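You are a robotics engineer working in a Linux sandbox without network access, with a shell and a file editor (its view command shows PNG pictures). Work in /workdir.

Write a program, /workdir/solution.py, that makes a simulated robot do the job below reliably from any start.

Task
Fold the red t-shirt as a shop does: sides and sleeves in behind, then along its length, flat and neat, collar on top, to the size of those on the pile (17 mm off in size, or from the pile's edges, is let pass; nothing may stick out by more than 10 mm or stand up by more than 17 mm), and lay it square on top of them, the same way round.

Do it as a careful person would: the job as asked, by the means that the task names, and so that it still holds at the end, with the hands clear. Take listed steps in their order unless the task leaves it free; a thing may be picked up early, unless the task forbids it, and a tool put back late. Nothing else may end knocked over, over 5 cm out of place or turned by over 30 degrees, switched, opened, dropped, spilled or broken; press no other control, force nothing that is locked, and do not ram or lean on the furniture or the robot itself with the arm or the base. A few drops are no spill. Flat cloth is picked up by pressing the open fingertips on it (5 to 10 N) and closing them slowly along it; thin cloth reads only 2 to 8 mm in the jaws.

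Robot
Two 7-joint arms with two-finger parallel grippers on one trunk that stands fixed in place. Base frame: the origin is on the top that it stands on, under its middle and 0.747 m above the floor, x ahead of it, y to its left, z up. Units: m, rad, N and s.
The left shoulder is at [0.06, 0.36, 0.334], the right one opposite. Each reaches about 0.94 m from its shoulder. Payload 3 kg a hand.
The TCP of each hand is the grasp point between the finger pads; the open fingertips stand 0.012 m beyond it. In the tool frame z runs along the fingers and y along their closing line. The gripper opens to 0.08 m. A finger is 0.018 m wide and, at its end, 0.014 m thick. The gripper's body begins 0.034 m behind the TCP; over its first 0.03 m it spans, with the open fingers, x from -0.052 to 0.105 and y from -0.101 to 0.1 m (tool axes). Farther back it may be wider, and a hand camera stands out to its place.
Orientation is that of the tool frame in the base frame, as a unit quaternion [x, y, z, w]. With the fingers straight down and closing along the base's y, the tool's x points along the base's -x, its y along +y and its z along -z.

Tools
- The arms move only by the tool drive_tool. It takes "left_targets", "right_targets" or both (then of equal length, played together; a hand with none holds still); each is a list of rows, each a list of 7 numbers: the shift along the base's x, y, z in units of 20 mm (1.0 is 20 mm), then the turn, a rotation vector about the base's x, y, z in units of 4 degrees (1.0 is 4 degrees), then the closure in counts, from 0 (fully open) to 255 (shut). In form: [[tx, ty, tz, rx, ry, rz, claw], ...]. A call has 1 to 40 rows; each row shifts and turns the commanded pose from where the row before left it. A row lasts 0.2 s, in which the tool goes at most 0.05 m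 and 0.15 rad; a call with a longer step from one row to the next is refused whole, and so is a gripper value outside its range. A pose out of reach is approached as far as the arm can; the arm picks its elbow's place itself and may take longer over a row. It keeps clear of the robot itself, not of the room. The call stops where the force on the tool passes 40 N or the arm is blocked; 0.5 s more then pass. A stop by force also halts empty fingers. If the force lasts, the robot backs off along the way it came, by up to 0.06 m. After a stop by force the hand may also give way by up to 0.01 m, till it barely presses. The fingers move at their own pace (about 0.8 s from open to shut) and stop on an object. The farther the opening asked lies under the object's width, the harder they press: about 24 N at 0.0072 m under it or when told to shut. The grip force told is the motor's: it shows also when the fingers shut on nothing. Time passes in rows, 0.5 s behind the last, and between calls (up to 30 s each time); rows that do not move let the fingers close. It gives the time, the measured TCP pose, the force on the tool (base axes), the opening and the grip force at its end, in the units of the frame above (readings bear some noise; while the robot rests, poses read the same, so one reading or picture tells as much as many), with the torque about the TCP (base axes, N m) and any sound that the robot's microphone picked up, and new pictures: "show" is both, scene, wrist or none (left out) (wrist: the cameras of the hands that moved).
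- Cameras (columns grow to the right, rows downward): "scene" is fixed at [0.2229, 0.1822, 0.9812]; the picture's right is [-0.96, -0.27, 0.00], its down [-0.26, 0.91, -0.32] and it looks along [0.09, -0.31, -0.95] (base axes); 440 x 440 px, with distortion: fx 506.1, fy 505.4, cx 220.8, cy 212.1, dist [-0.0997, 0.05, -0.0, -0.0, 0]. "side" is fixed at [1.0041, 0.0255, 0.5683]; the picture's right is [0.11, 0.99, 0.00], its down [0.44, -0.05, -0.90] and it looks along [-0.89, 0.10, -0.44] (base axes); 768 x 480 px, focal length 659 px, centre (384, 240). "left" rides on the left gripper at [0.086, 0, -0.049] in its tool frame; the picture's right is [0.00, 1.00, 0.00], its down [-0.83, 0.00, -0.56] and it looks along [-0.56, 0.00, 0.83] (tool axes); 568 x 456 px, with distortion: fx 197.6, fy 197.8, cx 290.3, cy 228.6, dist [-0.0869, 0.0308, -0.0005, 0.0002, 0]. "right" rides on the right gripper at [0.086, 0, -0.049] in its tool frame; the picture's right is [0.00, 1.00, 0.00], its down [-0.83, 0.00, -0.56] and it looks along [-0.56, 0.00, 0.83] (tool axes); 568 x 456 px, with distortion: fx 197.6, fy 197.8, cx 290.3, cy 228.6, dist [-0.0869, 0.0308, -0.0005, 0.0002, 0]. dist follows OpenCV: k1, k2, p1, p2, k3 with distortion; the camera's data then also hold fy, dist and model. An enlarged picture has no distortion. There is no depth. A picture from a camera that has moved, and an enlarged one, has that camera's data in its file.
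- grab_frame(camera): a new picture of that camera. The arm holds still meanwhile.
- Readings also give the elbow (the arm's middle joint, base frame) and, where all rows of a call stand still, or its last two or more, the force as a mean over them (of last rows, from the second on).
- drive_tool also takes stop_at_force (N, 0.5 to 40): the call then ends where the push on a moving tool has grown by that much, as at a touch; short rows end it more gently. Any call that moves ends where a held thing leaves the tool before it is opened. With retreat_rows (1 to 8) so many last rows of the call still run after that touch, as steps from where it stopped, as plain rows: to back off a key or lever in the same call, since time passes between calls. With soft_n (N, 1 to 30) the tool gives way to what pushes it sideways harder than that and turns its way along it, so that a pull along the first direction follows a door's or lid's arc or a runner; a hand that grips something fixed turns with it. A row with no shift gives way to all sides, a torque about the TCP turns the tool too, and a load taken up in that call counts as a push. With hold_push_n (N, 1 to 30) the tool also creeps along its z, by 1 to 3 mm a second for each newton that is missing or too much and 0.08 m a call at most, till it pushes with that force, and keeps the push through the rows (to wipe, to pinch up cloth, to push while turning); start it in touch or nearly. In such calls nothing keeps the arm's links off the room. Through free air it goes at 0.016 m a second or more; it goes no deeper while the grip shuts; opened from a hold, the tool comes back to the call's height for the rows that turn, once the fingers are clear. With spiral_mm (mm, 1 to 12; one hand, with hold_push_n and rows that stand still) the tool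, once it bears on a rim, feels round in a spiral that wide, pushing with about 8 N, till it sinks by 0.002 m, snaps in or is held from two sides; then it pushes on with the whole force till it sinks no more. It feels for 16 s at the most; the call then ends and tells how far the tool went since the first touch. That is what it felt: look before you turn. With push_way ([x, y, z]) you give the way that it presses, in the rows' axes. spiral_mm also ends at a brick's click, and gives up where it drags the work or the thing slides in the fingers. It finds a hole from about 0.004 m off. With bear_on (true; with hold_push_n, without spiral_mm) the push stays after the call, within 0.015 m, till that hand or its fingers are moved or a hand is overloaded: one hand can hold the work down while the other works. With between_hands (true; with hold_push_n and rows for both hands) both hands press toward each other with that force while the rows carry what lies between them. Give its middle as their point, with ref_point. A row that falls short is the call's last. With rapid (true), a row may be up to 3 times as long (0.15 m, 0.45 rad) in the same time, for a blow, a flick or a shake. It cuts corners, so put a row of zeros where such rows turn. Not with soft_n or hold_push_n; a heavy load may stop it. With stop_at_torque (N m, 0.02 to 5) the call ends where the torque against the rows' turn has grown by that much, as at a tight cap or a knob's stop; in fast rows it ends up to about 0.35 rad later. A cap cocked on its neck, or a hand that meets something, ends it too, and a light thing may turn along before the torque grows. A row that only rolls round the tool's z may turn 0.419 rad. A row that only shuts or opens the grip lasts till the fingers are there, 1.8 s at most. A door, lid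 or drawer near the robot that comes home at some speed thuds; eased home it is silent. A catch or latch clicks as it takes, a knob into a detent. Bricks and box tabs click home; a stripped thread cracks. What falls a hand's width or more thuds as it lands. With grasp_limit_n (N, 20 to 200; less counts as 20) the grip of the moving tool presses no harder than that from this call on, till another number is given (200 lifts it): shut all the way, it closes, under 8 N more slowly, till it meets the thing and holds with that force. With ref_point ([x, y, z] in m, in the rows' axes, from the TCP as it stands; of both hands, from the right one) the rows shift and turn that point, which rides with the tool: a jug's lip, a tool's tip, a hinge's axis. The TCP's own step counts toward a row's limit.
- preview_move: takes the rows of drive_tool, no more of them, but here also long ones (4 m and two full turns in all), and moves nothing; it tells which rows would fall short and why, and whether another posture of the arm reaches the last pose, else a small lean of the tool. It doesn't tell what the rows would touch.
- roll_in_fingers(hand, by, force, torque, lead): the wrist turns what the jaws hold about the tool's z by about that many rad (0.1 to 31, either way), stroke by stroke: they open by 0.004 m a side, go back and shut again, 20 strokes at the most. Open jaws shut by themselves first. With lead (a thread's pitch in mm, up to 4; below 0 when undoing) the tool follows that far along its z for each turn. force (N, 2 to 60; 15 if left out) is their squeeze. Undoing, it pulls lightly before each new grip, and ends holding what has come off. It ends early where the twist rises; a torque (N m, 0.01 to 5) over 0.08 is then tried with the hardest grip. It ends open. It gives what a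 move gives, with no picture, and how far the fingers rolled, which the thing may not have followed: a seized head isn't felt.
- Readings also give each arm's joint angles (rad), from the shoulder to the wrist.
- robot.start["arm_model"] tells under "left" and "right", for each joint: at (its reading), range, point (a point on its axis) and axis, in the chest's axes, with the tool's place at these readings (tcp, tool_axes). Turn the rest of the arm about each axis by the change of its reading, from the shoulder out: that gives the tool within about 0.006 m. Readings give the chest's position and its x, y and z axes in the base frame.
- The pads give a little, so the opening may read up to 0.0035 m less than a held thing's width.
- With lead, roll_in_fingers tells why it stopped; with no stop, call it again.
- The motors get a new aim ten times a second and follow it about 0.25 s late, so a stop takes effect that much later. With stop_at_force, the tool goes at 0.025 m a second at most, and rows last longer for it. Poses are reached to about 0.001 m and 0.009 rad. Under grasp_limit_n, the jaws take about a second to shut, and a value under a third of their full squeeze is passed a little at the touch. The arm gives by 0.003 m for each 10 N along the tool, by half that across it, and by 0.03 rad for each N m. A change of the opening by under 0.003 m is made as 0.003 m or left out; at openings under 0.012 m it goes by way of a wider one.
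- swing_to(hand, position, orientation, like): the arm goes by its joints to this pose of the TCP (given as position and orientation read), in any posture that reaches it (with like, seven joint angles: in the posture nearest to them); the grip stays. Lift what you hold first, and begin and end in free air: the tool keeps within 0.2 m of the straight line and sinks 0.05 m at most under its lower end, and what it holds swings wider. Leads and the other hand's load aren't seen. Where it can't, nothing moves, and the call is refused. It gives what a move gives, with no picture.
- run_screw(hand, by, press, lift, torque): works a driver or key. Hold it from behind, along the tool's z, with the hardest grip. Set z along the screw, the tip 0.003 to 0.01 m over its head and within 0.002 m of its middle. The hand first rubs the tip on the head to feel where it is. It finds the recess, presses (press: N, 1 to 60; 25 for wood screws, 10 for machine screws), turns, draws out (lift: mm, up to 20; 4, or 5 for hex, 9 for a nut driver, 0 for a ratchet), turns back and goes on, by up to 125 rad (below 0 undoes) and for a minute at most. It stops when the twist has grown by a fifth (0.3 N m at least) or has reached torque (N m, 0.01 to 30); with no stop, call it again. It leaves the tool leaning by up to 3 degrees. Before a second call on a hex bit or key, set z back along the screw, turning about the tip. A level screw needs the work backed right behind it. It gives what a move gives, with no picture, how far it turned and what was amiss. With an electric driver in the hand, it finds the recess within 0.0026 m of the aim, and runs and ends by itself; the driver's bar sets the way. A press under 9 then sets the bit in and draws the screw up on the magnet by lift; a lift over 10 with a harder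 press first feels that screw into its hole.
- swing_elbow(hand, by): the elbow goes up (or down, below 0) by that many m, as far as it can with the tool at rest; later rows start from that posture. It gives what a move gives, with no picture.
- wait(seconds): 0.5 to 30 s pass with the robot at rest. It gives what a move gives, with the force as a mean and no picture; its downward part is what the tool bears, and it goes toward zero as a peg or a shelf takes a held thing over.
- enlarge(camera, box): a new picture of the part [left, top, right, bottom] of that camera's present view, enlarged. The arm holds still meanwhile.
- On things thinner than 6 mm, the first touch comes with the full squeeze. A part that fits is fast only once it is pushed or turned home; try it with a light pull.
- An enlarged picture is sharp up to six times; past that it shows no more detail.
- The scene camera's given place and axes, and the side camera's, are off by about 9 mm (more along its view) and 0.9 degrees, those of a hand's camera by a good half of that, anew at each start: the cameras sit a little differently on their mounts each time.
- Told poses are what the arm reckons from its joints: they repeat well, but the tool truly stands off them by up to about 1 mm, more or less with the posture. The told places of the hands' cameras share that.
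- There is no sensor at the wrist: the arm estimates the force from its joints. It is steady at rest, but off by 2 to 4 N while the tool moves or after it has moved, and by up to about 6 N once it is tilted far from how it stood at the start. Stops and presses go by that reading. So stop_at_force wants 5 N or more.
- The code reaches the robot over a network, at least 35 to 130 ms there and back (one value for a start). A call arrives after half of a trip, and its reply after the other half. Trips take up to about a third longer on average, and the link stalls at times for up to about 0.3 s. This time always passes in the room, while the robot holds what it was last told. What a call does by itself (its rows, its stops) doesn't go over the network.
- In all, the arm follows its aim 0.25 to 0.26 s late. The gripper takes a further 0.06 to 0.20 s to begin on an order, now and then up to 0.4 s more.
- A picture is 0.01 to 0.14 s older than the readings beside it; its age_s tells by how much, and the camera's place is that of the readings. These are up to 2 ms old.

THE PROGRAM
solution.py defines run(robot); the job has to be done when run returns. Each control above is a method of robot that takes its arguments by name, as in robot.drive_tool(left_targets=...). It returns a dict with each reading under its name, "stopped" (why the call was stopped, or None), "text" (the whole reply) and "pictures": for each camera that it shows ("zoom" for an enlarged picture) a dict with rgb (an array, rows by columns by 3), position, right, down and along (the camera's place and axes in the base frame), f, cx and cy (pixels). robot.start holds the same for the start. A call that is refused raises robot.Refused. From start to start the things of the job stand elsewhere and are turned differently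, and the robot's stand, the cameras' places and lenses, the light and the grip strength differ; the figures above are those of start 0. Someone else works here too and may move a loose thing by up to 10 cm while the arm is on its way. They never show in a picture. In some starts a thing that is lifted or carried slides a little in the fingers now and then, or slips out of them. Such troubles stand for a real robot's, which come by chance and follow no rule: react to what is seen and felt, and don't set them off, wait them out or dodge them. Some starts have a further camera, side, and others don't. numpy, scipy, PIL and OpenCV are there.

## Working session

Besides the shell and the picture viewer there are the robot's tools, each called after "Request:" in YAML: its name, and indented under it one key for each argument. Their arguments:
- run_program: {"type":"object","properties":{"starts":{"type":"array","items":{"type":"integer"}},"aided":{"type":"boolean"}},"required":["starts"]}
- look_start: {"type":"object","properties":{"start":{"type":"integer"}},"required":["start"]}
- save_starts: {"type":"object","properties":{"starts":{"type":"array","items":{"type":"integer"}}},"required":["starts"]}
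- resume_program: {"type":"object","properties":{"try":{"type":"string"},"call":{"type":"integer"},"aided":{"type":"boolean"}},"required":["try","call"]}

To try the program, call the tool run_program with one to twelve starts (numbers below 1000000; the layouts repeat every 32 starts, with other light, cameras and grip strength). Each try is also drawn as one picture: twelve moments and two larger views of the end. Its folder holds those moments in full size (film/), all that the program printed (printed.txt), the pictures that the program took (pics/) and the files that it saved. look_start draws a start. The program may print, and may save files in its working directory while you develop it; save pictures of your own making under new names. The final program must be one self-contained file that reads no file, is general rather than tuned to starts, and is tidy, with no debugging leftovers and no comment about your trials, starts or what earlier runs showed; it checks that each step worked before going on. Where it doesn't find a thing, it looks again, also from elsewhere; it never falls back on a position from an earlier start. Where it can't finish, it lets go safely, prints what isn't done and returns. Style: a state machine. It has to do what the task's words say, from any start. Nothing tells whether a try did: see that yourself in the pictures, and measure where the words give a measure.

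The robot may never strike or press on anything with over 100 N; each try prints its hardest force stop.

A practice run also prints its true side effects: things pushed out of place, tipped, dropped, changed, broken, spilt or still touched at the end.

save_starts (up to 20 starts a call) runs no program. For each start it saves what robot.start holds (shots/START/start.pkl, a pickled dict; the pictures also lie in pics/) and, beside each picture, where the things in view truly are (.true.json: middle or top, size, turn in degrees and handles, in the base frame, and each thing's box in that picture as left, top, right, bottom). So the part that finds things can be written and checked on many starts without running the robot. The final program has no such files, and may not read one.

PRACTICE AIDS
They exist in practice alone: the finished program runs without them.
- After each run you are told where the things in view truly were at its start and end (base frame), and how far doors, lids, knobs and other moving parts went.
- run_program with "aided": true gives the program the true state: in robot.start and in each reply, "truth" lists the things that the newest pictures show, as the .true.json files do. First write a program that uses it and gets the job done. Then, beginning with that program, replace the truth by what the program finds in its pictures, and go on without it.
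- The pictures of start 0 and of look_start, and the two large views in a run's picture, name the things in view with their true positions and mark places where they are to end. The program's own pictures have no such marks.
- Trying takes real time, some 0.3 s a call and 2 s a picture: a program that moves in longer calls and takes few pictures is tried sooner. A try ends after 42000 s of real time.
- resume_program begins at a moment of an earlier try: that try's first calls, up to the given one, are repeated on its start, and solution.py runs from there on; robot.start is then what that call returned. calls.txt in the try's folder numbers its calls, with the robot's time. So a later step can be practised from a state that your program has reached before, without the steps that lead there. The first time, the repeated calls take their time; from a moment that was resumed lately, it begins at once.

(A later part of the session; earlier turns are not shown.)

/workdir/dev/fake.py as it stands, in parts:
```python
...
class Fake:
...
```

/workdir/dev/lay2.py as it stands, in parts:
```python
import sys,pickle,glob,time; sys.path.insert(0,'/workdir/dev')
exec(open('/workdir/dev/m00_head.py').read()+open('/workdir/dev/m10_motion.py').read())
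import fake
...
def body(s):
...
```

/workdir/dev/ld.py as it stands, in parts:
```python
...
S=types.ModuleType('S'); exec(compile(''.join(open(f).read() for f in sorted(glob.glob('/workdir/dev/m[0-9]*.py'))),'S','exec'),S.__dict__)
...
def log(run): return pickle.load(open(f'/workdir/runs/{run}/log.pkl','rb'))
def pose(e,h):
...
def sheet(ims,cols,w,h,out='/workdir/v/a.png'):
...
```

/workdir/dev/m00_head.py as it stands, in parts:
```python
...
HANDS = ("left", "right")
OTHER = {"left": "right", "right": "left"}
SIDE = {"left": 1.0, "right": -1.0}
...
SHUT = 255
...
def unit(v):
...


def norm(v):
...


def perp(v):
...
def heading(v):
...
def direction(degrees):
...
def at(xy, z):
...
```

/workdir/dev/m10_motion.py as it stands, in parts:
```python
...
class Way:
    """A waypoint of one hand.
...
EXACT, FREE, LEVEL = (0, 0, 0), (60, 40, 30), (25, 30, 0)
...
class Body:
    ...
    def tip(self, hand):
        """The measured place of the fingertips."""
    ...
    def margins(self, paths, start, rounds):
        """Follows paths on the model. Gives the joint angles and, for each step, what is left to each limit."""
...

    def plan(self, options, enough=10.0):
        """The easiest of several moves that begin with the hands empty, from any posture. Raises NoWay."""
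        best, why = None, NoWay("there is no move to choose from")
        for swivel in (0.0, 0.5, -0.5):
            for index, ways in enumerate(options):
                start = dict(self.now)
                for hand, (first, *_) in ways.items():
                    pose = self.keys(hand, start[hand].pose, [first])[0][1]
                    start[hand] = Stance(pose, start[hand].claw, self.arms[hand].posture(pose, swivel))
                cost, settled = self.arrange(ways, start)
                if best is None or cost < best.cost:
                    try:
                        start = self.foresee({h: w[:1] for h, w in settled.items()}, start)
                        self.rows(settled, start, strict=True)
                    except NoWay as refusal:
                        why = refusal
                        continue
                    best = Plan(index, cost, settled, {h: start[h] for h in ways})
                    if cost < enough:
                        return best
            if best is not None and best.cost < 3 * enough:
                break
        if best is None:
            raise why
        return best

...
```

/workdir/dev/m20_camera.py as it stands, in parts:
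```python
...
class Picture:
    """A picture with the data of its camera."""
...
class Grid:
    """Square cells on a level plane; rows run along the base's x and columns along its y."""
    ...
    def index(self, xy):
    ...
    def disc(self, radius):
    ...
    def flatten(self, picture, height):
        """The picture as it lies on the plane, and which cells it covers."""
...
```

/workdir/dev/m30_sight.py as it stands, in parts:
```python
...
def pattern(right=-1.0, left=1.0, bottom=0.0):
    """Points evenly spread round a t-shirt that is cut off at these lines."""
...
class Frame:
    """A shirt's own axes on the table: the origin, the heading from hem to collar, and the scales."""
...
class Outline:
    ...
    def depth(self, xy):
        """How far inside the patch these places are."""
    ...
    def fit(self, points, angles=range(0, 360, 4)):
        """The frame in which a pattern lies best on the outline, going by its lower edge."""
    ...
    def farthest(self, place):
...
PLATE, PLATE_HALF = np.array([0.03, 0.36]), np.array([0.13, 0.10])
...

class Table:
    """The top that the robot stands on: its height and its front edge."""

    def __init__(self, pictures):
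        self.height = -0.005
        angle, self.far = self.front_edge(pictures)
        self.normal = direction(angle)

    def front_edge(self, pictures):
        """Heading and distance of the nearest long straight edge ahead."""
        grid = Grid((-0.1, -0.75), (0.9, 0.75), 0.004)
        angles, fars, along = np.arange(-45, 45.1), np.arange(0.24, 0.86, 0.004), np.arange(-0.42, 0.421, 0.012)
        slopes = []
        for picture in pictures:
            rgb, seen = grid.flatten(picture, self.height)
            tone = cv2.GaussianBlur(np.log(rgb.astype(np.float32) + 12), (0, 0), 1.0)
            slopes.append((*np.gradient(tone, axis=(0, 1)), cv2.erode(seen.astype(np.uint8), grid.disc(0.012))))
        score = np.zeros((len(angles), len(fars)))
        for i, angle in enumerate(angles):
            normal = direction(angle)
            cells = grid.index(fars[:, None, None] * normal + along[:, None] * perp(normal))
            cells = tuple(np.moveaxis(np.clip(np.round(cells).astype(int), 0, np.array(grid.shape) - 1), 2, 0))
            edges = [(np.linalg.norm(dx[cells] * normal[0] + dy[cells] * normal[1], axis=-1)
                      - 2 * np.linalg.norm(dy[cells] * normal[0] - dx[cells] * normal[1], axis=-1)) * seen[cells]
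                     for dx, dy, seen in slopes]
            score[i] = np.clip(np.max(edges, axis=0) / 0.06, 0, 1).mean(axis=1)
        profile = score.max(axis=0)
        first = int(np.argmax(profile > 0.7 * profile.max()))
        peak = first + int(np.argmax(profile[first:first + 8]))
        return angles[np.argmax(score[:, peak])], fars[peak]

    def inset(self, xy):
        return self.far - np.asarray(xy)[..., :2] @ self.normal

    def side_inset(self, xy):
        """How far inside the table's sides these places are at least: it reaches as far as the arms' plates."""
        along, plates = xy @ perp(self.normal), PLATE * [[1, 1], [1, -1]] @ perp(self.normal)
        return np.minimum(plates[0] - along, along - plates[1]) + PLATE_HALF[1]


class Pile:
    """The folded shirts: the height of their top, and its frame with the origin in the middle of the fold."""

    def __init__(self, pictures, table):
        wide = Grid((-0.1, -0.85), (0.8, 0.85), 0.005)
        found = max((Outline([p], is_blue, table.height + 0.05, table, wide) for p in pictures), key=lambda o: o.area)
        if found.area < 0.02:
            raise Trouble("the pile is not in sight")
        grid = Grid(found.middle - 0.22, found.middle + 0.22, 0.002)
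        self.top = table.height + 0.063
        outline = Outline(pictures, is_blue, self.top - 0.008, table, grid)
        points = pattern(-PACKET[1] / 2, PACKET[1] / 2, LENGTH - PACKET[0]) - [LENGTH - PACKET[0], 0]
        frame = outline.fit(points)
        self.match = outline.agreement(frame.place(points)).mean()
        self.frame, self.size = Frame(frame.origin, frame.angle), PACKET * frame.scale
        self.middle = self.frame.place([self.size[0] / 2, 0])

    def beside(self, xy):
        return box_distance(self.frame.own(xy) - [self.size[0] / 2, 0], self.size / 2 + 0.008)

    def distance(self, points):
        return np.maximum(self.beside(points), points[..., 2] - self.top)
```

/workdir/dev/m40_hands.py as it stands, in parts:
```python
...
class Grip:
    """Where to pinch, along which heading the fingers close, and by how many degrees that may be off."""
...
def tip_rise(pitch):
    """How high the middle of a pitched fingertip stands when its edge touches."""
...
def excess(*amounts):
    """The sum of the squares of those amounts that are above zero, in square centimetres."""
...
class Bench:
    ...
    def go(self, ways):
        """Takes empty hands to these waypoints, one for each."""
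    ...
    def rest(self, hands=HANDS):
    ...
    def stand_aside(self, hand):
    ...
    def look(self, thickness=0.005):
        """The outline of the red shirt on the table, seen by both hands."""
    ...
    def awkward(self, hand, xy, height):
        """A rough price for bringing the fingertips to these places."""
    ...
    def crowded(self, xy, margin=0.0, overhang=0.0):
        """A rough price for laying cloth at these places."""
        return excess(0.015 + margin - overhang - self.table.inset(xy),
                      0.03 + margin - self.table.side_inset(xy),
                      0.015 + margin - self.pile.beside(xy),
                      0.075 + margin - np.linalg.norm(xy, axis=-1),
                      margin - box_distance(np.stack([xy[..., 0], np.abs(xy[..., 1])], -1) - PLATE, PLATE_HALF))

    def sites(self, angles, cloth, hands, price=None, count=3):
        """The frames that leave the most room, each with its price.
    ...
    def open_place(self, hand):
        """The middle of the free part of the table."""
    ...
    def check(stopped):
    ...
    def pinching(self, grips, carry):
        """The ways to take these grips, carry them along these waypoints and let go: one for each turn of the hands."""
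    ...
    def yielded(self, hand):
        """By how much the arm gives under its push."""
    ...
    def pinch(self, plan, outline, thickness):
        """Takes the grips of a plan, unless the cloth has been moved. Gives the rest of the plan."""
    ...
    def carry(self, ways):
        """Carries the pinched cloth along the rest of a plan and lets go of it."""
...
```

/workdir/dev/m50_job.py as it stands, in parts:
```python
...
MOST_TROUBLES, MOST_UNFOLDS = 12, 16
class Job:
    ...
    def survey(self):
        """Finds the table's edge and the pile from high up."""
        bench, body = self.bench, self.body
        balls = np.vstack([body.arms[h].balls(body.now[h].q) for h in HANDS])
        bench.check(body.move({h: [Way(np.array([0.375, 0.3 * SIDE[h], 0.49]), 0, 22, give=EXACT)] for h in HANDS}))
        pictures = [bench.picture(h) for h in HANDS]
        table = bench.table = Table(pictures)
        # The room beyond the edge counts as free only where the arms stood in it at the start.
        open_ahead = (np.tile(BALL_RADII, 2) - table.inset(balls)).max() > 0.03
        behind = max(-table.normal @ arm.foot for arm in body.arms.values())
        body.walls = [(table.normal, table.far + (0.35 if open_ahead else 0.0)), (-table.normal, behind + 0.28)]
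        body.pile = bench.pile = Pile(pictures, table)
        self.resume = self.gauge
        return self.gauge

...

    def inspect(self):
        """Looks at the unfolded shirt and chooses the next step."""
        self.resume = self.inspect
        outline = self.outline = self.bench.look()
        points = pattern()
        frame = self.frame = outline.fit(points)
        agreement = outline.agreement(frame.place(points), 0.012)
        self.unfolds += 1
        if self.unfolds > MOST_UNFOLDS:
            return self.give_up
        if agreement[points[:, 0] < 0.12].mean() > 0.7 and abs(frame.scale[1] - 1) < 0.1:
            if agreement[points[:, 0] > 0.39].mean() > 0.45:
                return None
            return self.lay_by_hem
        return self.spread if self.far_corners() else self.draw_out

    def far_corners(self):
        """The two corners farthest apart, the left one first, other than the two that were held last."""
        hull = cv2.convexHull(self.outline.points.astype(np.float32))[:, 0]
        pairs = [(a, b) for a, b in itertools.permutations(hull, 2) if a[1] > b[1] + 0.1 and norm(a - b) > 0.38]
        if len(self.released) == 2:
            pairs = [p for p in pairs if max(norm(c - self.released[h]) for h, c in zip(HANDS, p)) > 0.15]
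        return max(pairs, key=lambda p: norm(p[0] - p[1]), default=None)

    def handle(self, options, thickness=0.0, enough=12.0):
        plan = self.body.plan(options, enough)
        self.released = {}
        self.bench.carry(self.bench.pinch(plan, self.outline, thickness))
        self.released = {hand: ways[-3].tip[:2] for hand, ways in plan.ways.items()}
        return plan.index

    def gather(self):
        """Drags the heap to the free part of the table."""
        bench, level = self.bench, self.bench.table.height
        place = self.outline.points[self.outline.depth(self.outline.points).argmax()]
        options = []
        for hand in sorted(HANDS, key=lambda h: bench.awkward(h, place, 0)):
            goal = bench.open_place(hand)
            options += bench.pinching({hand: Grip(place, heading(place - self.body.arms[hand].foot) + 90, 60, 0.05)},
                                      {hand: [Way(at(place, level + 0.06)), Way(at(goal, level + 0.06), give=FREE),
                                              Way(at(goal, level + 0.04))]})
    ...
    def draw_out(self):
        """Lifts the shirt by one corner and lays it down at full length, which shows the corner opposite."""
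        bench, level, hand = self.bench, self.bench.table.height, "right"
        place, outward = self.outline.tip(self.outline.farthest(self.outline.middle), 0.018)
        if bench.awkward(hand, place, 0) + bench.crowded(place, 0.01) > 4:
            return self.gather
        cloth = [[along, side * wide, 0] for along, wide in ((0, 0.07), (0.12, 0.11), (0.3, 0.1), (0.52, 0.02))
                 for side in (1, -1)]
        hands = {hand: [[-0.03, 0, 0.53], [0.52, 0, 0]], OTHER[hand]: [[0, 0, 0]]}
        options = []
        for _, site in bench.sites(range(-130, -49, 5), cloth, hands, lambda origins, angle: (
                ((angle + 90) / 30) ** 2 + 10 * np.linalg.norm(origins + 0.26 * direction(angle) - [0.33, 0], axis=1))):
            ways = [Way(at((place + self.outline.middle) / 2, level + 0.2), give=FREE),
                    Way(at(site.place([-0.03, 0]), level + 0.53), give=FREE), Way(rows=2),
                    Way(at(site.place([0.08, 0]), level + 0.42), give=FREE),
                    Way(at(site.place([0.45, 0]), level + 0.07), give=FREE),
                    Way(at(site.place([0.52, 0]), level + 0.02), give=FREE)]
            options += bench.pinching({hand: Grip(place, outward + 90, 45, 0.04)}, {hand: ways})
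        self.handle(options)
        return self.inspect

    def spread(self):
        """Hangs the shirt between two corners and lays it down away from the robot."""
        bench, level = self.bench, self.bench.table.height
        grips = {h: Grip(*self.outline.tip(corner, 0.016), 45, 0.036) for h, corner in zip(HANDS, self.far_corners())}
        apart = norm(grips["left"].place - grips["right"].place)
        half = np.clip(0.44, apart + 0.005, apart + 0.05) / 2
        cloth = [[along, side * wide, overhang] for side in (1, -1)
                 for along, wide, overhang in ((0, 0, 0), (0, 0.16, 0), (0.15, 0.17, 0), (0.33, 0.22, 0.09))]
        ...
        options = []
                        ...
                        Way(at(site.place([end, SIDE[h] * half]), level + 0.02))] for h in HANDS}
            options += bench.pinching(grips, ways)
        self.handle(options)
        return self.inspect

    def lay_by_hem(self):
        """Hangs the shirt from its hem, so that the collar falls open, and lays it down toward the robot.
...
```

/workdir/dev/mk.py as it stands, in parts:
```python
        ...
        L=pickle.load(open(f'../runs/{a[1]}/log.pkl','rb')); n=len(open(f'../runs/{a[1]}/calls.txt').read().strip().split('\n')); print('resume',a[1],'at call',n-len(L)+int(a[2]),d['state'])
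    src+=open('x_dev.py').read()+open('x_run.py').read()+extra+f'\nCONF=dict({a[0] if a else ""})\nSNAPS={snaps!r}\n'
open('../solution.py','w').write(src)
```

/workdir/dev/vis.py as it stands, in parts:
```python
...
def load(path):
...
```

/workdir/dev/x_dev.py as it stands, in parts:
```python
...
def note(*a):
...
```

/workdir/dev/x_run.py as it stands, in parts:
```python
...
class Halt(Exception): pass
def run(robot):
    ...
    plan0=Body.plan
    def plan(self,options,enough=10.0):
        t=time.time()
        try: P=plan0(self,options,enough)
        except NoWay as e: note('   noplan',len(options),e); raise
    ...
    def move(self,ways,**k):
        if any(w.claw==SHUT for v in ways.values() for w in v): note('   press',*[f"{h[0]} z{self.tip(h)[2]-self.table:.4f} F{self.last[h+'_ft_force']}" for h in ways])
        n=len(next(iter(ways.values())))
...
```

```bash
cd /workdir/dev; python3 - <<'EOF'
s=open('m50_job.py').read()
a=s.index("    def inspect(self):")
s=s[:a]+'''    def inspect(self):
        """Looks at the unfolded shirt and chooses the next step."""
        self.resume, self.edges = self.inspect, {}
        outline = self.outline = self.bench.look()
        points = pattern()
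        frame = self.frame = outline.fit(points)
        agreement = outline.agreement(frame.place(points), 0.012)
        self.unfolds += 1
        if self.unfolds > MOST_UNFOLDS:
            return self.give_up
        if agreement[points[:, 0] < 0.12].mean() > 0.7 and abs(frame.scale[1] - 1) < 0.1:
            if outline.printed > 0.0015:
                return self.turn_round
            if agreement[points[:, 0] > 0.39].mean() > 0.45:
                return self.fold_side
            return self.lay_by_hem
        return self.spread if self.far_corners() else self.draw_out

    def far_corners(self):
        """The two corners farthest apart, the left one first, other than the two that were held last."""
        hull = cv2.convexHull(self.outline.points.astype(np.float32))[:, 0]
        pairs = [(a, b) for a, b in itertools.permutations(hull, 2) if a[1] > b[1] + 0.1 and norm(a - b) > 0.41]
        if len(self.released) == 2:
            pairs = [p for p in pairs if max(norm(c - self.released[h]) for h, c in zip(HANDS, p)) > 0.15]
        return max(pairs, key=lambda p: norm(p[0] - p[1]), default=None)

    def handle(self, plan, thickness):
        self.released = {}
        self.bench.carry(self.bench.pinch(plan, self.outline, thickness))
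        self.released = {hand: ways[-3].tip[:2] for hand, ways in plan.ways.items()}

    def lead_corner(self):
        """The corner to draw the shirt out by, and the hand for it: opposite the one held last, if there is any."""
        if len(self.released) == 1:
            (hand, place), = self.released.items()
            return self.outline.farthest(place), OTHER[hand]
        return self.outline.farthest(self.outline.middle), "right"

    def gather(self):
        """Drags the heap to the free part of the table."""
        bench, level, outline = self.bench, self.bench.table.height, self.outline
        inner = outline.points[outline.depth(outline.points) > 0.5 * outline.depths[outline.mask].max()][::10]
        places = {h: inner[np.argmin(bench.awkward(h, inner, 0) - 30 * outline.depth(inner))] for h in HANDS}
        hand = min(HANDS, key=lambda h: bench.awkward(h, places[h], 0) - SIDE[h] * places[h][1])
        place, goal = places[hand], bench.open_place(hand)
        bench.stand_aside(OTHER[hand])
        self.handle(self.body.plan(bench.pinching(
            {hand: Grip(place, heading(place - self.body.arms[hand].foot) + 90, 60, 0.05)},
            {hand: [Way(at(place, level + 0.06)), Way(at(goal, level + 0.06), give=FREE), Way(at(goal, level + 0.04))]})), 0.03)
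        self.released = {}
        return self.inspect

    def draw_out(self):
        """Lifts the shirt by one corner and lays it down at full length, which shows the corner opposite."""
        return self.draw(*self.lead_corner())

    def turn_round(self):
        """Draws the shirt out with its sides changed over, so that it comes to lie on its other face next time."""
        return self.draw(max(self.sleeve_ends(), key=lambda end: end[1]), "right")

    def sleeve_ends(self):
        own = self.frame.own(self.outline.points)
        return [self.outline.points[np.argmax(side * own[:, 1] + 0.1 * own[:, 0])] for side in (1, -1)]

    def draw(self, corner, hand):
        bench, level = self.bench, self.bench.table.height
        place, outward = self.outline.tip(corner, 0.012)
        if bench.awkward(hand, place, 0) + bench.crowded(place, 0.01) > 4:
            return self.gather
        bench.stand_aside(OTHER[hand])
        cloth = [[along, side * wide, 0] for along, wide in ((0, 0.07), (0.12, 0.11), (0.3, 0.1), (0.52, 0.02))
                 for side in (1, -1)]
        hands = {hand: [[-0.03, 0, 0.53], [0.52, 0, 0]], OTHER[hand]: [[0, 0, 0]]}
        across = 90 * SIDE[hand]
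        options = []
        for _, site in bench.sites(across + np.arange(-40, 41, 5), cloth, hands, lambda origins, angle: (
                ((angle - across) / 30) ** 2 + excess(-SIDE[hand] * origins[:, 1] - 0.17)
                + 10 * np.linalg.norm(origins + 0.26 * direction(angle) - [0.33, 0], axis=1))):
            ways = [Way(at((place + self.outline.middle) / 2, level + 0.2), give=FREE),
                    Way(at(site.place([-0.03, 0]), level + 0.53), give=FREE), Way(rows=2),
                    Way(at(site.place([0.08, 0]), level + 0.42), give=FREE),
                    Way(at(site.place([0.45, 0]), level + 0.07), give=FREE),
                    Way(at(site.place([0.52, 0]), level + 0.02), give=FREE)]
            options += bench.pinching({hand: Grip(place, outward + 90, 12, 0.032)}, {hand: ways})
        try:
            plan = self.body.plan(options)
        except NoWay:
            return self.gather
        self.handle(plan, 0.008)
        return self.inspect

'''+s[s.index("    def spread(self):"):]
s=s.replace('''            options += bench.pinching(grips, ways)
        self.handle(options)
        return self.inspect

    def lay_by_hem''','''            options += bench.pinching(grips, ways)
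        self.handle(self.body.plan(options, 25), 0.008)
        return self.inspect

    def lay_by_hem''').replace("        self.handle(options)\n        return self.inspect\n\n\ndef run","""        self.handle(self.body.plan(options, 25), 0.002)
        return self.inspect

    def fold_side(self):
        return None


def run""")
open('m50_job.py','w').write(s)
s=open('m10_motion.py').read()
s=s.replace("def plan(self, options, enough=10.0)","def plan(self, options, enough=14.0)")
open('m10_motion.py','w').write(s)
s=open('x_run.py').read()
s=s.replace("def plan(self,options,enough=10.0)","def plan(self,options,*enough)").replace("plan0(self,options,enough)","plan0(self,options,*enough)")
s=s.replace('''        if any(w.claw==SHUT for v in ways.values() for w in v): note('   press',*[f"{h[0]} z{self.tip(h)[2]-self.table:.4f} F''','''        if any(w.claw==SHUT for v in ways.values() for w in v): note('   press',*[f"{h[0]} z{self.tip(h)[2]-self.table-tip_rise(self.now[h].pose[4]):.4f} y{job.bench.yielded(h):.4f} F''')
open('x_run.py','w').write(s)
EOF
cat > world.py <<'EOF'
"""offline stand-in with scripted cloth: python3 world.py layouts..."""
from ld import *
import fake,time,traceback,math
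T0=pickle.load(open('/workdir/dev/truth0.pkl','rb'))
HEAP=np.array([[0.088,-0.086],[0.1,-0.09],[0.105,0.01],[0.085,0.07],[0.005,0.112],[-0.07,0.08],[-0.11,0.02],[-0.1,-0.07],[0.02,-0.09]])
class Ortho:
    def __init__(s,polys):
        s.rgb=np.full((900,1000,3),190,np.uint8); s.size=np.array([1000,900]); s.position=np.array([.3,0,5.])
        for p,c in polys: cv2.fillPoly(s.rgb,[np.int32(s.project(p)*8)],c,cv2.LINE_AA,3)
    def project(s,p): return (np.asarray(p)[...,1::-1]+[1.0,0.5])/0.002
    def unhidden(s,p): return np.ones(p.shape[:-1],bool)
def job(s):
    r=fake.Fake(S,s); j=S.Job(r)
    P=pickle.load(open(glob.glob(f'/workdir/runs/0*_start{s}/survey.pkl')[0],'rb'))['pictures']
    j.bench.picture=lambda h,data=None:S.Picture(P[h]); j.survey(); j.body.table=j.bench.table.height; j.bench.rest(); return j
def rigid(a,b,p):
    t=S.heading(b[1]-b[0])-S.heading(a[1]-a[0]); return S.Frame(b.mean(0),t).place(p-a.mean(0))
def play(s,verbose=False):
    j=job(s); b=j.bench; t=T0[s]['red t-shirt']; c=np.array(t['centre'][:2]); out=[]; shots=[]
    W=dict(poly=S.Frame(c,S.heading(np.array(t['own_corners'][3][:2])-c)+44).place(HEAP),state=None)
    pile=b.pile.frame.place(S.pattern(-.0945,.0945,S.LENGTH-.229)-[S.LENGTH-.229+(.229-b.pile.size[0])/2,0])
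    b.picture=lambda h,data=None:Ortho([(pile,(60,100,150)),(W['poly'],(150,60,50))]); b.enlarged=lambda h,p,_:p
    def after(ways):
        st=W['state']; a=np.array([w[2].tip[:2] for w in W['plan'].ways.values()]); e=np.array([w[-3].tip[:2] for w in ways.values()]); w=next(iter(ways.values()))
        if st=='gather': W['poly']=W['poly']+e[0]-a[0]
        elif st in('draw_out','turn_round'): W['poly']=S.Frame(e[0],S.heading(e[0]-w[-6].tip[:2])).place([[0.012,0],[-0.2,0.08],[-0.42,0.11],[-0.43,0.02],[-0.45,0.02],[-0.475,-0.06],[-0.35,-0.1]])
        elif st=='spread':
            f=S.Frame(e.mean(0),S.heading(e[0]-e[1])-90); p=S.pattern(); p[:,0]=np.minimum(p[:,0],0.34); o=np.mean([v[1].tip[:2] for v in ways.values()],0); W['poly']=S.Frame(o,f.angle).place(p+[0.04,0])
        elif st=='lay_by_hem': W['poly']=S.Frame(e.mean(0),S.heading(e[0]-e[1])-90).place(S.pattern()-[0.01,0])
        elif st in('fold_side','fold_length'):
            n=S.unit((a-e).sum(0)); p=W['poly']+0.011*n; cut=((a+e)/2@n).mean()+0.003; W['poly']=p-np.maximum(p@n-cut,0)[:,None]*n
            if st=='fold_length':
                f=S.Frame(W['poly'].mean(0),S.heading(-n)); o=f.own(W['poly']); W['poly']=f.place(S.pattern(-.0925,.0925,S.LENGTH-.225)-[S.LENGTH-.225-o[:,0].min(),-(o[:,1].min()+o[:,1].max())/2])
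        elif st=='slide': W['poly']=rigid(a,e,W['poly']) if len(a)==2 else W['poly']+e[0]-a[0]
        elif st=='carry': W['poly']=pile
        shots.append((W['poly'].copy(),a,e,st))
    for name in('carry','push'):
        if hasattr(b,name): setattr(b,name,(lambda f:lambda ways,*k:(f(ways,*k),after(ways if isinstance(ways,dict) else ways.ways))[0])(getattr(b,name)))
    plan0=j.body.plan
    def plan(o,*k):
        t=time.process_time()
        try: P=plan0(o,*k)
        except S.NoWay as e: out.append(f'[{str(e)[11:] if verbose else "x"} {time.process_time()-t:.0f}s]'); raise
        if len(next(iter(P.ways.values())))>3: W['plan']=P; out.append(f'{P.cost:.0f}'+(f'/{time.process_time()-t:.0f}s' if time.process_time()-t>2 else ''))
        return P
    j.body.plan=plan; state=j.inspect
    try:
        for _ in range(30):
            if not state: break
            W['state']=state.__name__
            if not state.__name__.startswith(('inspect','check')): out.append(state.__name__)
            state=state()
    except S.Trouble as e: out.append(f'!!! {e}')
    print(s,*out,flush=True)
    im=Ortho([(np.array([b.table.normal*(b.table.far+d)+S.perp(b.table.normal)*w for d,w in((0,1),(0,-1),(1,-1),(1,1))]),(90,90,90)),(pile,(60,100,150))]+[(np.array([[x,y*k] for x,y in((-.1,.26),(.16,.26),(.16,.46),(-.1,.46))]),(30,30,30)) for k in(1,-1)]+[(np.array([0.06*S.direction(a) for a in range(0,360,30)]),(30,30,30))])
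    for i,(p,a,e,st) in enumerate(shots): cv2.polylines(im.rgb,[np.int32(im.project(p))],1,{'g':(0,0,0),'d':(255,255,0),'s':(0,160,0),'l':(255,0,0),'f':(0,0,255)}.get(st[0] if st!='slide' else 'x',(255,0,255)),2)
    cv2.imwrite(f'/tmp/w/lay{s}.png',im.rgb[200:620,150:850][::-1,::-1,::-1])
if __name__=='__main__':
    for s in map(int,sys.argv[1:]): play(s,os.environ.get('V'))
EOF
cat > all.sh <<'EOF'
cd /workdir/dev; export OMP_NUM_THREADS=1 OPENBLAS_NUM_THREADS=1
python3 world.py $(seq 0 2 31) > /tmp/w/a0.txt 2>&1 & python3 world.py $(seq 1 2 31) > /tmp/w/a1.txt 2>&1; wait; sort -n /tmp/w/a0.txt /tmp/w/a1.txt
python3 -c "
from ld import *
sheet([(cv2.imread(f'/tmp/w/lay{s}.png')[:,:,::-1],str(s)) for s in range(32)],5,320,192)"
EOF
V=1 python3 world.py 0 && time V=1 sh all.sh
```

```text
0 draw_out 1 spread 6 fold_side
                                                        ~~~~~~~~^^
                                    ~~~~^^^^^^^^^^^^^^^^^^^^^^^
    for s in map(int,sys.argv[1:]): play(s,os.environ.get('V'))
    j.bench.picture=lambda h,data=None:S.Picture(P[h]); j.survey(); j.body.table=j.bench.table.height; j.bench.rest(); return j
    j=job(s); b=j.bench; t=T0[s]['red t-shirt']; c=np.array(t['centre'][:2]); out=[]; shots=[]
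  File "/workdir/dev/world.py", line 15, in job
  File "/workdir/dev/world.py", line 19, in play
  File "/workdir/dev/world.py", line 59, in <module>
  File "S", line 1082, in survey
  File "S", line 367, in rows
  File "S", line 457, in move
0 draw_out 1 spread 6 fold_side
S.NoWay: not enough aim for the left arm near [0.47 0.08 0.34]
Traceback (most recent call last):
1 draw_out 1 spread 6 fold_side
2 draw_out 5 spread 15 fold_side
3 draw_out 1 spread 6 fold_side
4 draw_out 28 spread 4 lay_by_hem 32/10s fold_side
5 draw_out gather 1 draw_out 1 spread 3 lay_by_hem [reach for the left arm near [0.3  0.35 0.12] 32s] !!! not enough reach for the left arm near [0.3  0.35 0.12]
6 draw_out 12 spread [reach for the left arm near [ 0.12 -0.    0.12] 9s] !!! not enough reach for the left arm near [ 0.12 -0.    0.12]
8 draw_out 1 spread 6 fold_side
10 draw_out 1 spread 8 fold_side
12 draw_out 2 spread 11 fold_side
14 draw_out [room for the right arm near [ 0.06 -0.01  0.32] 4s] gather 0 draw_out [reach for the right arm near [ 0.29 -0.1   0.02] 4s] gather 0 draw_out [reach for the right arm near [ 0.3  -0.1   0.02] 4s] gather 0 draw_out [reach for the right arm near [ 0.29 -0.09  0.02] 4s] gather 0 draw_out [reach for the right arm near [ 0.29 -0.09  0.02] 4s] gather 0 draw_out [reach for the right arm near [ 0.3  -0.1   0.02] 4s] gather 0 draw_out [reach for the right arm near [ 0.29 -0.1   0.02] 4s] gather 0 draw_out [reach for the right arm near [ 0.3  -0.1   0.02] 4s] gather 0 draw_out [reach for the right arm near [ 0.29 -0.1   0.02] 4s] gather 0 draw_out [reach for the right arm near [ 0.3  -0.1   0.02] 4s] gather 0
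16 draw_out 2 spread 6 fold_side
18 draw_out gather 1 draw_out 1 spread 22 fold_side
20 draw_out gather 1 draw_out 1 spread 8 fold_side
22 draw_out 1 spread 6 fold_side
24 draw_out 1 spread 6 fold_side
26 draw_out gather 0 draw_out 1 spread 9 fold_side
28 draw_out 2 spread 5 fold_side
30 draw_out 2 spread 5 fold_side[ WARN:0@0.327] global loadsave.cpp:275 findDecoder imread_('/tmp/w/lay7.png'): can't open/read file: check file path/integrity
Traceback (most recent call last):
  File "<string>", line 3, in <module>
    sheet([(cv2.imread(f'/tmp/w/lay{s}.png')[:,:,::-1],str(s)) for s in range(32)],5,320,192)
            ~~~~~~~~~~~~~~~~~~~~~~~~~~~~~~~~^^^^^^^^^^
TypeError: 'NoneType' object is not subscriptable

real	1m28.699s
user	2m4.346s
sys	0m1.527s
```

```bash
cd /workdir/dev; python3 - <<'EOF'
s=open('m30_sight.py').read()
a=s.index('class Table:'); b=s.index('class Pile:')
s=s[:a]+'''class Table:
    """The top that the robot stands on: its height, its front edge and its sides."""

    def __init__(self, pictures):
        self.height = -0.005
        grid, slopes = Grid((-0.1, -0.9), (0.9, 0.9), 0.004), []
        for picture in pictures:
            rgb, seen = grid.flatten(picture, self.height)
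            tone = cv2.GaussianBlur(np.log(rgb.astype(np.float32) + 12), (0, 0), 1.0)
            slopes.append((*np.gradient(tone, axis=(0, 1)), cv2.erode(seen.astype(np.uint8), grid.disc(0.012))))

        def nearest_edge(angles, fars, along):
            """Heading and distance of the nearest long straight edge, and how clear it is."""
            score = np.zeros((len(angles), len(fars)))
            for row, normal in zip(score, map(direction, angles)):
                cells = np.round(grid.index(fars[:, None, None] * normal + along[:, None] * perp(normal))).astype(int)
                cells = tuple(np.moveaxis(np.clip(cells, 0, np.array(grid.shape) - 1), 2, 0))
                edges = [(np.linalg.norm(dx[cells] * normal[0] + dy[cells] * normal[1], axis=-1)
                          - 2 * np.linalg.norm(dy[cells] * normal[0] - dx[cells] * normal[1], axis=-1)) * seen[cells]
                         for dx, dy, seen in slopes]
                row += np.clip(np.max(edges, axis=0) / 0.06, 0, 1).mean(axis=1)
            profile = score.max(axis=0)
            first = int(np.argmax(profile > 0.7 * profile.max()))
            peak = first + int(np.argmax(profile[first:first + 8]))
            return angles[np.argmax(score[:, peak])], fars[peak], profile[peak]

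        angle, self.far, _ = nearest_edge(np.arange(-45, 45.1), np.arange(0.24, 0.86, 0.004), np.arange(-0.42, 0.421, 0.012))
        self.normal, self.sides = direction(angle), []
        for side in (1, -1):
            outward = side * perp(self.normal)
            least = PLATE * [1, side] @ outward + 0.08
            _, far, clear = nearest_edge([heading(outward)], np.arange(least, 0.82, 0.004),
                                         -side * (self.far - np.arange(0.02, 0.3, 0.008)))
            self.sides.append((outward, far if clear > 0.6 else least))

    def inset(self, xy):
        return self.far - np.asarray(xy)[..., :2] @ self.normal


'''+s[b:]
open('m30_sight.py','w').write(s)
s=open('m40_hands.py').read()
s=s.replace("                      0.03 + margin - self.table.side_inset(xy),\n","                      *[0.03 + margin + xy @ outward - far for outward, far in self.table.sides],\n")
open('m40_hands.py','w').write(s)
s=open('m50_job.py').read()
s=s.replace("        bench.check(body.move({h: [Way(np.array([0.375, 0.3 * SIDE[h], 0.49]), 0, 22, give=EXACT)] for h in HANDS}))","        bench.go({h: Way(np.array([0.375, 0.3 * SIDE[h], 0.49]), 0, 22, give=EXACT) for h in HANDS})")
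s=s.replace("            if agreement[points[:, 0] > 0.39].mean() > 0.45:","            if self.shaken_out and agreement[points[:, 0] > 0.39].mean() > 0.4:")
s=s.replace("        self.released = {}\n        self.bench.carry","        self.released, self.shaken_out = {}, False\n        self.bench.carry").replace("0.002)\n        return self.inspect","0.002)\n        self.shaken_out = True\n        return self.inspect").replace("        self.released = {}\n        self.troubles","        self.released, self.shaken_out = {}, False\n        self.troubles")
open('m50_job.py','w').write(s)
EOF
cat > t5.py <<'EOF'
from ld import *
for s in range(32):
    P=pickle.load(open(glob.glob(f'/workdir/runs/0*_start{s}/survey.pkl')[0],'rb'))['pictures']; pics=[S.Picture(P[h]) for h in S.HANDS]
    t=S.Table(pics); print(s,round(S.heading(t.normal)),round(t.far,3),[round(float(f),2) for _,f in t.sides],round(sum(f for _,f in t.sides),2),end=' | ' if s%3<2 else '\n')
EOF
python3 t5.py; echo; time V=1 sh all.sh | cut -c1-250
```

```text
0 0 0.528 [0.76, 0.52] 1.28 | 1 3 0.512 [0.44, 0.47] 0.91 | 2 -15 0.44 [0.62, 0.54] 1.16
3 -6 0.476 [0.8, 0.49] 1.29 | 4 12 0.676 [0.49, 0.8] 1.29 | 5 -4 0.66 [0.77, 0.52] 1.29
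6 4 0.496 [0.61, 0.69] 1.31 | 7 10 0.704 [0.43, 0.44] 0.87 | 8 -1 0.532 [0.44, 0.44] 0.88
9 -2 0.464 [0.44, 0.44] 0.88 | 10 -10 0.452 [0.44, 0.44] 0.88 | 11 -9 0.404 [0.44, 0.43] 0.87
12 13 0.676 [0.6, 0.44] 1.04 | 13 0 0.472 [0.44, 0.48] 0.92 | 14 -30 0.372 [0.41, 0.38] 0.78
15 -13 0.392 [0.44, 0.44] 0.88 | 16 -5 0.488 [0.74, 0.55] 1.29 | 17 -32 0.332 [0.4, 0.37] 0.77
18 10 0.68 [0.71, 0.57] 1.28 | 19 14 0.628 [0.44, 0.44] 0.87 | 20 7 0.704 [0.45, 0.44] 0.89
21 9 0.676 [0.43, 0.44] 0.87 | 22 -5 0.508 [0.75, 0.54] 1.29 | 23 -5 0.484 [0.49, 0.47] 0.97
24 0 0.532 [0.7, 0.56] 1.26 | 25 2 0.528 [0.44, 0.56] 1.0 | 26 12 0.632 [0.43, 0.44] 0.86
27 6 0.476 [0.59, 0.69] 1.28 | 28 -11 0.484 [0.74, 0.55] 1.29 | 29 11 0.688 [0.6, 0.7] 1.3
30 -10 0.496 [0.71, 0.58] 1.29 | 31 -10 0.492 [0.45, 0.52] 0.97 | 
0 draw_out 1 spread 6 lay_by_hem 22 fold_side
1 draw_out 1 spread 6 lay_by_hem 23 fold_side
2 draw_out 5 spread 15 lay_by_hem 70/12s fold_side
3 draw_out 1 spread 6 lay_by_hem 49/11s fold_side
4 draw_out 27 spread 4 lay_by_hem 32/11s fold_side
5 draw_out gather 1 draw_out 1 spread 2 lay_by_hem [reach for the left arm near [0.29 0.44 0.12] 34s] !!! not enough reach for the left arm near [0.29 0.44 0.12]
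6 draw_out 10 spread 2 lay_by_hem 55/28s fold_side
7 draw_out gather 1 draw_out 2 spread 15 lay_by_hem 30/10s fold_side
8 draw_out 1 spread 6 lay_by_hem 22 fold_side
9 draw_out 1 spread 6 lay_by_hem 49/11s fold_side
10 draw_out 1 spread 8 lay_by_hem 68/11s fold_side
11 draw_out 2 spread 25/6s lay_by_hem 113/30s fold_side
12 draw_out 2 spread 18 lay_by_hem 49/11s fold_side
13 draw_out 1 spread 6 lay_by_hem 41/11s fold_side
14 draw_out [room for the right arm near [ 0.06 -0.01  0.32] 4s] gather 0 draw_out [reach for the right arm near [ 0.29 -0.1   0.02] 4s] gather 0 draw_out [reach for the right arm near [ 0.3  -0.1   0.02] 4s] gather 0 draw_out [reach for the right ar
15 draw_out 2 spread 23 lay_by_hem [reach for the left arm near [0.18 0.15 0.12] 28s] !!! not enough reach for the left arm near [0.18 0.15 0.12]
16 draw_out 2 spread 6 lay_by_hem 41/10s fold_side
17 draw_out [reach for the right arm near [-0.01 -0.1   0.22] 4s] gather 0 draw_out [room for the right arm near [ 0.04 -0.04  0.29] 4s] gather 0 draw_out [room for the right arm near [ 0.04 -0.04  0.29] 4s] gather 0 draw_out [room for the right arm 
18 draw_out gather 1 draw_out 1 spread 4 lay_by_hem [floor for the left arm near [ 0.19  0.53 -0.  ] 34s] !!! not enough floor for the left arm near [ 0.19  0.53 -0.  ]
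19 draw_out 14 spread 19 !!! the arms have no room to swing
20 draw_out gather 1 draw_out 1 spread 8 lay_by_hem 27/9s fold_side
21 draw_out 37/2s spread 4 lay_by_hem 37/10s fold_side
22 draw_out 1 spread 6 lay_by_hem 22 fold_side
23 draw_out 1 spread 6 lay_by_hem 41/10s fold_side
24 draw_out 1 spread 6 lay_by_hem 22 fold_side
25 draw_out 1 spread 6 lay_by_hem 22 fold_side
26 draw_out gather 0 draw_out 1 spread 7 lay_by_hem 59/11s fold_side
27 draw_out 39/3s spread 3 lay_by_hem 20/4s fold_side
28 draw_out 2 spread 5 lay_by_hem 44/11s fold_side
29 draw_out 1 spread 2 lay_by_hem [reach for the left arm near [0.24 0.22 0.12] 29s] !!! not enough reach for the left arm near [0.24 0.22 0.12]
30 draw_out 2 spread 5 lay_by_hem 32/11s fold_side
31 draw_out 1 spread 5 lay_by_hem 24/10s fold_side
real	4m46.211s
user	8m26.580s
sys	0m13.194s
```

```bash
cd /workdir/dev; sed -i 's/np.arange(least, 0.82, 0.004)/np.arange(least + 0.03, 0.82, 0.004)/' m30_sight.py; python3 t5.py; echo; python3 - <<'EOF'
s=open('world.py').read()
s=s.replace("        return P\n    j.body.plan","""        if os.environ.get('D')==W['state'] and len(next(iter(P.ways.values())))>3: explain(j.body,P)
        return P
    j.body.plan""").replace("def play(","""def explain(body,P):
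    st={**body.now,**P.first}; paths={h:np.array([[*w.tip,w.yaw,w.pitch,w.roll] for w in v])[None] for h,v in P.ways.items()}; J,left=body.margins(paths,st,8)
    for i in range(len(next(iter(P.ways.values())))):
        print('  ',*[f"{h[0]} {np.round(p[0,i,:3],2).tolist()}{np.round(p[0,i,3:]).astype(int).tolist()}" for h,p in paths.items()],*[f"{h[0]}.{k}{v[0,i].argmin()}={v[0,i].min():.3f}" for (h,k),v in left.items() if v[0,i].min()<dict(reach=.18,aim=-.02,room=.035,floor=.014)[k]])
def play(""")
open('world.py','w').write(s)
EOF
D=lay_by_hem python3 world.py 0 3 4
```

```text
0 0 0.528 [0.75, 0.52] 1.28 | 1 3 0.512 [0.44, 0.47] 0.91 | 2 -15 0.44 [0.63, 0.54] 1.17
3 -6 0.476 [0.8, 0.49] 1.29 | 4 12 0.676 [0.5, 0.8] 1.29 | 5 -4 0.66 [0.76, 0.52] 1.28
6 4 0.496 [0.62, 0.69] 1.31 | 7 10 0.704 [0.64, 0.44] 1.08 | 8 -1 0.532 [0.44, 0.66] 1.1
9 -2 0.464 [0.44, 0.63] 1.07 | 10 -10 0.452 [0.44, 0.64] 1.08 | 11 -9 0.404 [0.44, 0.47] 0.91
12 13 0.676 [0.6, 0.44] 1.04 | 13 0 0.472 [0.44, 0.48] 0.92 | 14 -30 0.372 [0.41, 0.38] 0.78
15 -13 0.392 [0.44, 0.45] 0.89 | 16 -5 0.488 [0.74, 0.55] 1.29 | 17 -32 0.332 [0.4, 0.37] 0.77
18 10 0.68 [0.72, 0.57] 1.28 | 19 14 0.628 [0.63, 0.44] 1.07 | 20 7 0.704 [0.46, 0.44] 0.9
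21 9 0.676 [0.6, 0.44] 1.05 | 22 -5 0.508 [0.75, 0.53] 1.29 | 23 -5 0.484 [0.5, 0.47] 0.97
24 0 0.532 [0.69, 0.56] 1.26 | 25 2 0.528 [0.73, 0.56] 1.29 | 26 12 0.632 [0.62, 0.44] 1.06
27 6 0.476 [0.59, 0.7] 1.28 | 28 -11 0.484 [0.73, 0.55] 1.29 | 29 11 0.688 [0.6, 0.7] 1.3
30 -10 0.496 [0.71, 0.58] 1.29 | 31 -10 0.492 [0.44, 0.52] 0.96 | 
   l [0.19, 0.14, 0.12][-40, 23, 0] r [0.19, -0.14, 0.12][68, 22, 0] l.reach3=0.126 r.reach3=0.120 o.room0=0.033
   l [0.19, 0.14, 0.02][-40, 23, 0] r [0.19, -0.14, 0.02][68, 22, 0] l.reach3=0.173 r.reach3=0.161 o.room0=0.033
   l [0.19, 0.14, -0.0][-40, 23, 0] r [0.19, -0.14, -0.0][68, 22, 0] o.room0=0.033
   l [0.35, 0.14, 0.24][-41, 14, 11] r [0.35, -0.14, 0.24][66, 15, -9]
   l [0.39, 0.14, 0.44][-41, 0, 6] r [0.39, -0.14, 0.44][65, 1, -5]
   l [0.48, 0.14, 0.36][-41, 3, 0] r [0.48, -0.14, 0.36][64, 3, -1]
   l [0.61, 0.14, 0.22][-42, 5, -2] r [0.61, -0.14, 0.22][63, 5, 1]
   l [0.61, 0.14, 0.44][-44, -3, 1] r [0.61, -0.14, 0.44][63, -4, 2]
   l [0.61, 0.14, 0.44][-45, -4, 5] r [0.61, -0.14, 0.44][63, -4, 4]
   l [0.51, 0.14, 0.36][-48, 2, 4] r [0.51, -0.14, 0.36][64, 1, 4]
   l [0.21, 0.14, 0.06][-51, 24, 13] r [0.21, -0.14, 0.06][65, 23, -12]
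   l [0.16, 0.14, 0.01][-52, 32, 15] r [0.16, -0.14, 0.01][65, 29, -11] o.room0=0.018
   l [0.16, 0.14, 0.01][-52, 32, 15] r [0.16, -0.14, 0.01][65, 29, -11] o.room0=0.018
   l [0.16, 0.14, 0.04][-52, 32, 15] r [0.16, -0.14, 0.04][65, 29, -11] o.room0=0.030
   l [0.18, 0.11, 0.15][-54, 21, 18] r [0.18, -0.11, 0.15][64, 19, -11] l.reach3=0.168
0 draw_out 1 spread 6 lay_by_hem 22 fold_side
   l [0.2, 0.15, 0.12][-69, 22, 0] r [0.17, -0.13, 0.12][-128, -18, 0] l.reach3=0.103 r.reach3=0.079 o.room0=0.029
   l [0.2, 0.15, 0.02][-69, 22, 0] r [0.17, -0.13, 0.02][-128, -18, 0] l.reach3=0.145 r.reach3=0.124 o.room0=0.029
   l [0.2, 0.15, -0.0][-69, 22, 0] r [0.17, -0.13, -0.0][-128, -18, 0] l.reach3=0.168 r.reach3=0.148 r.floor3=0.012 o.room0=0.029
   l [0.3, 0.16, 0.24][-73, 22, 11] r [0.32, -0.12, 0.24][-135, -18, 5]
   l [0.34, 0.16, 0.44][-75, 6, 3] r [0.36, -0.12, 0.44][-142, -2, -6]
   l [0.43, 0.17, 0.36][-76, 16, -3] r [0.45, -0.11, 0.36][-149, -2, -13]
   l [0.56, 0.18, 0.22][-81, 6, -4] r [0.58, -0.1, 0.22][-154, -1, -14]
   l [0.56, 0.18, 0.44][-83, 1, -5] r [0.58, -0.1, 0.44][-159, 2, -11]
   l [0.56, 0.18, 0.44][-86, -1, -6] r [0.58, -0.1, 0.44][-164, 3, -11]
   l [0.46, 0.17, 0.36][-88, -1, 5] r [0.48, -0.11, 0.36][-170, -8, -10]
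   l [0.16, 0.15, 0.06][-95, 25, 14] r [0.18, -0.14, 0.06][-175, -23, -11] l.reach3=0.164 r.reach3=0.169 o.room0=0.027
   l [0.11, 0.14, 0.01][-94, 24, 4] r [0.13, -0.14, 0.01][-182, -18, -18] l.reach3=0.131 l.room2=0.028 r.floor7=0.013 o.room0=-0.000
   l [0.11, 0.14, 0.01][-94, 24, 4] r [0.13, -0.14, 0.01][-182, -18, -18] l.reach3=0.131 l.room2=0.028 r.floor7=0.013 o.room0=-0.000
   l [0.11, 0.14, 0.04][-94, 24, 4] r [0.13, -0.14, 0.04][-182, -18, -18] l.reach3=0.085 r.reach3=0.127 o.room0=0.019
   l [0.12, 0.1, 0.15][-88, 23, -14] r [0.15, -0.1, 0.15][-198, -25, -14] l.reach3=0.160 l.room2=-0.002 r.reach3=0.143 o.room0=0.031
3 draw_out 1 spread 6 lay_by_hem 49/10s fold_side
   l [0.17, 0.13, 0.12][-76, 20, 0] r [0.2, -0.15, 0.12][48, 23, 0] l.reach3=0.113 r.reach3=0.121
   l [0.17, 0.13, 0.02][-76, 20, 0] r [0.2, -0.15, 0.02][48, 23, 0] l.reach3=0.155 r.reach3=0.161
   l [0.17, 0.13, -0.0][-76, 20, 0] r [0.2, -0.15, -0.0][48, 23, 0] l.reach3=0.177
   l [0.27, 0.16, 0.24][-81, 29, 11] r [0.32, -0.12, 0.24][52, 11, -4]
   l [0.31, 0.17, 0.44][-86, 8, 9] r [0.36, -0.11, 0.44][56, -2, -4]
   l [0.4, 0.19, 0.36][-92, 5, 6] r [0.45, -0.1, 0.36][60, -5, -4]
   l [0.53, 0.21, 0.22][-97, 10, -12] r [0.58, -0.07, 0.22][60, -3, -1] l.room0=0.034
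   l [0.53, 0.21, 0.44][-99, 6, -14] r [0.58, -0.07, 0.44][60, -2, 3]
   l [0.53, 0.21, 0.44][-98, 6, -13] r [0.58, -0.07, 0.44][60, -2, 3] l.room0=0.034
   l [0.43, 0.19, 0.36][-95, 3, 4] r [0.48, -0.09, 0.36][62, 4, 1]
   l [0.13, 0.14, 0.06][-91, 25, 24] r [0.18, -0.14, 0.06][64, 23, -17] o.room0=0.029
   l [0.09, 0.13, 0.01][-96, 17, 21] r [0.13, -0.15, 0.01][67, 28, -14] l.reach3=0.127 l.room2=0.029 l.floor1=0.012 o.room0=0.009
   l [0.09, 0.13, 0.01][-96, 17, 21] r [0.13, -0.15, 0.01][67, 28, -14] l.reach3=0.127 l.room2=0.029 l.floor1=0.012 o.room0=0.009
   l [0.09, 0.13, 0.04][-96, 17, 21] r [0.13, -0.15, 0.04][67, 28, -14] l.reach3=0.100 r.reach3=0.163 o.room0=0.025
   l [0.09, 0.09, 0.15][-89, 14, 18] r [0.15, -0.11, 0.15][50, 25, -24] l.reach3=0.156 r.reach3=0.120 o.room0=0.026
4 draw_out 27 spread 4 lay_by_hem 32/11s fold_side
```

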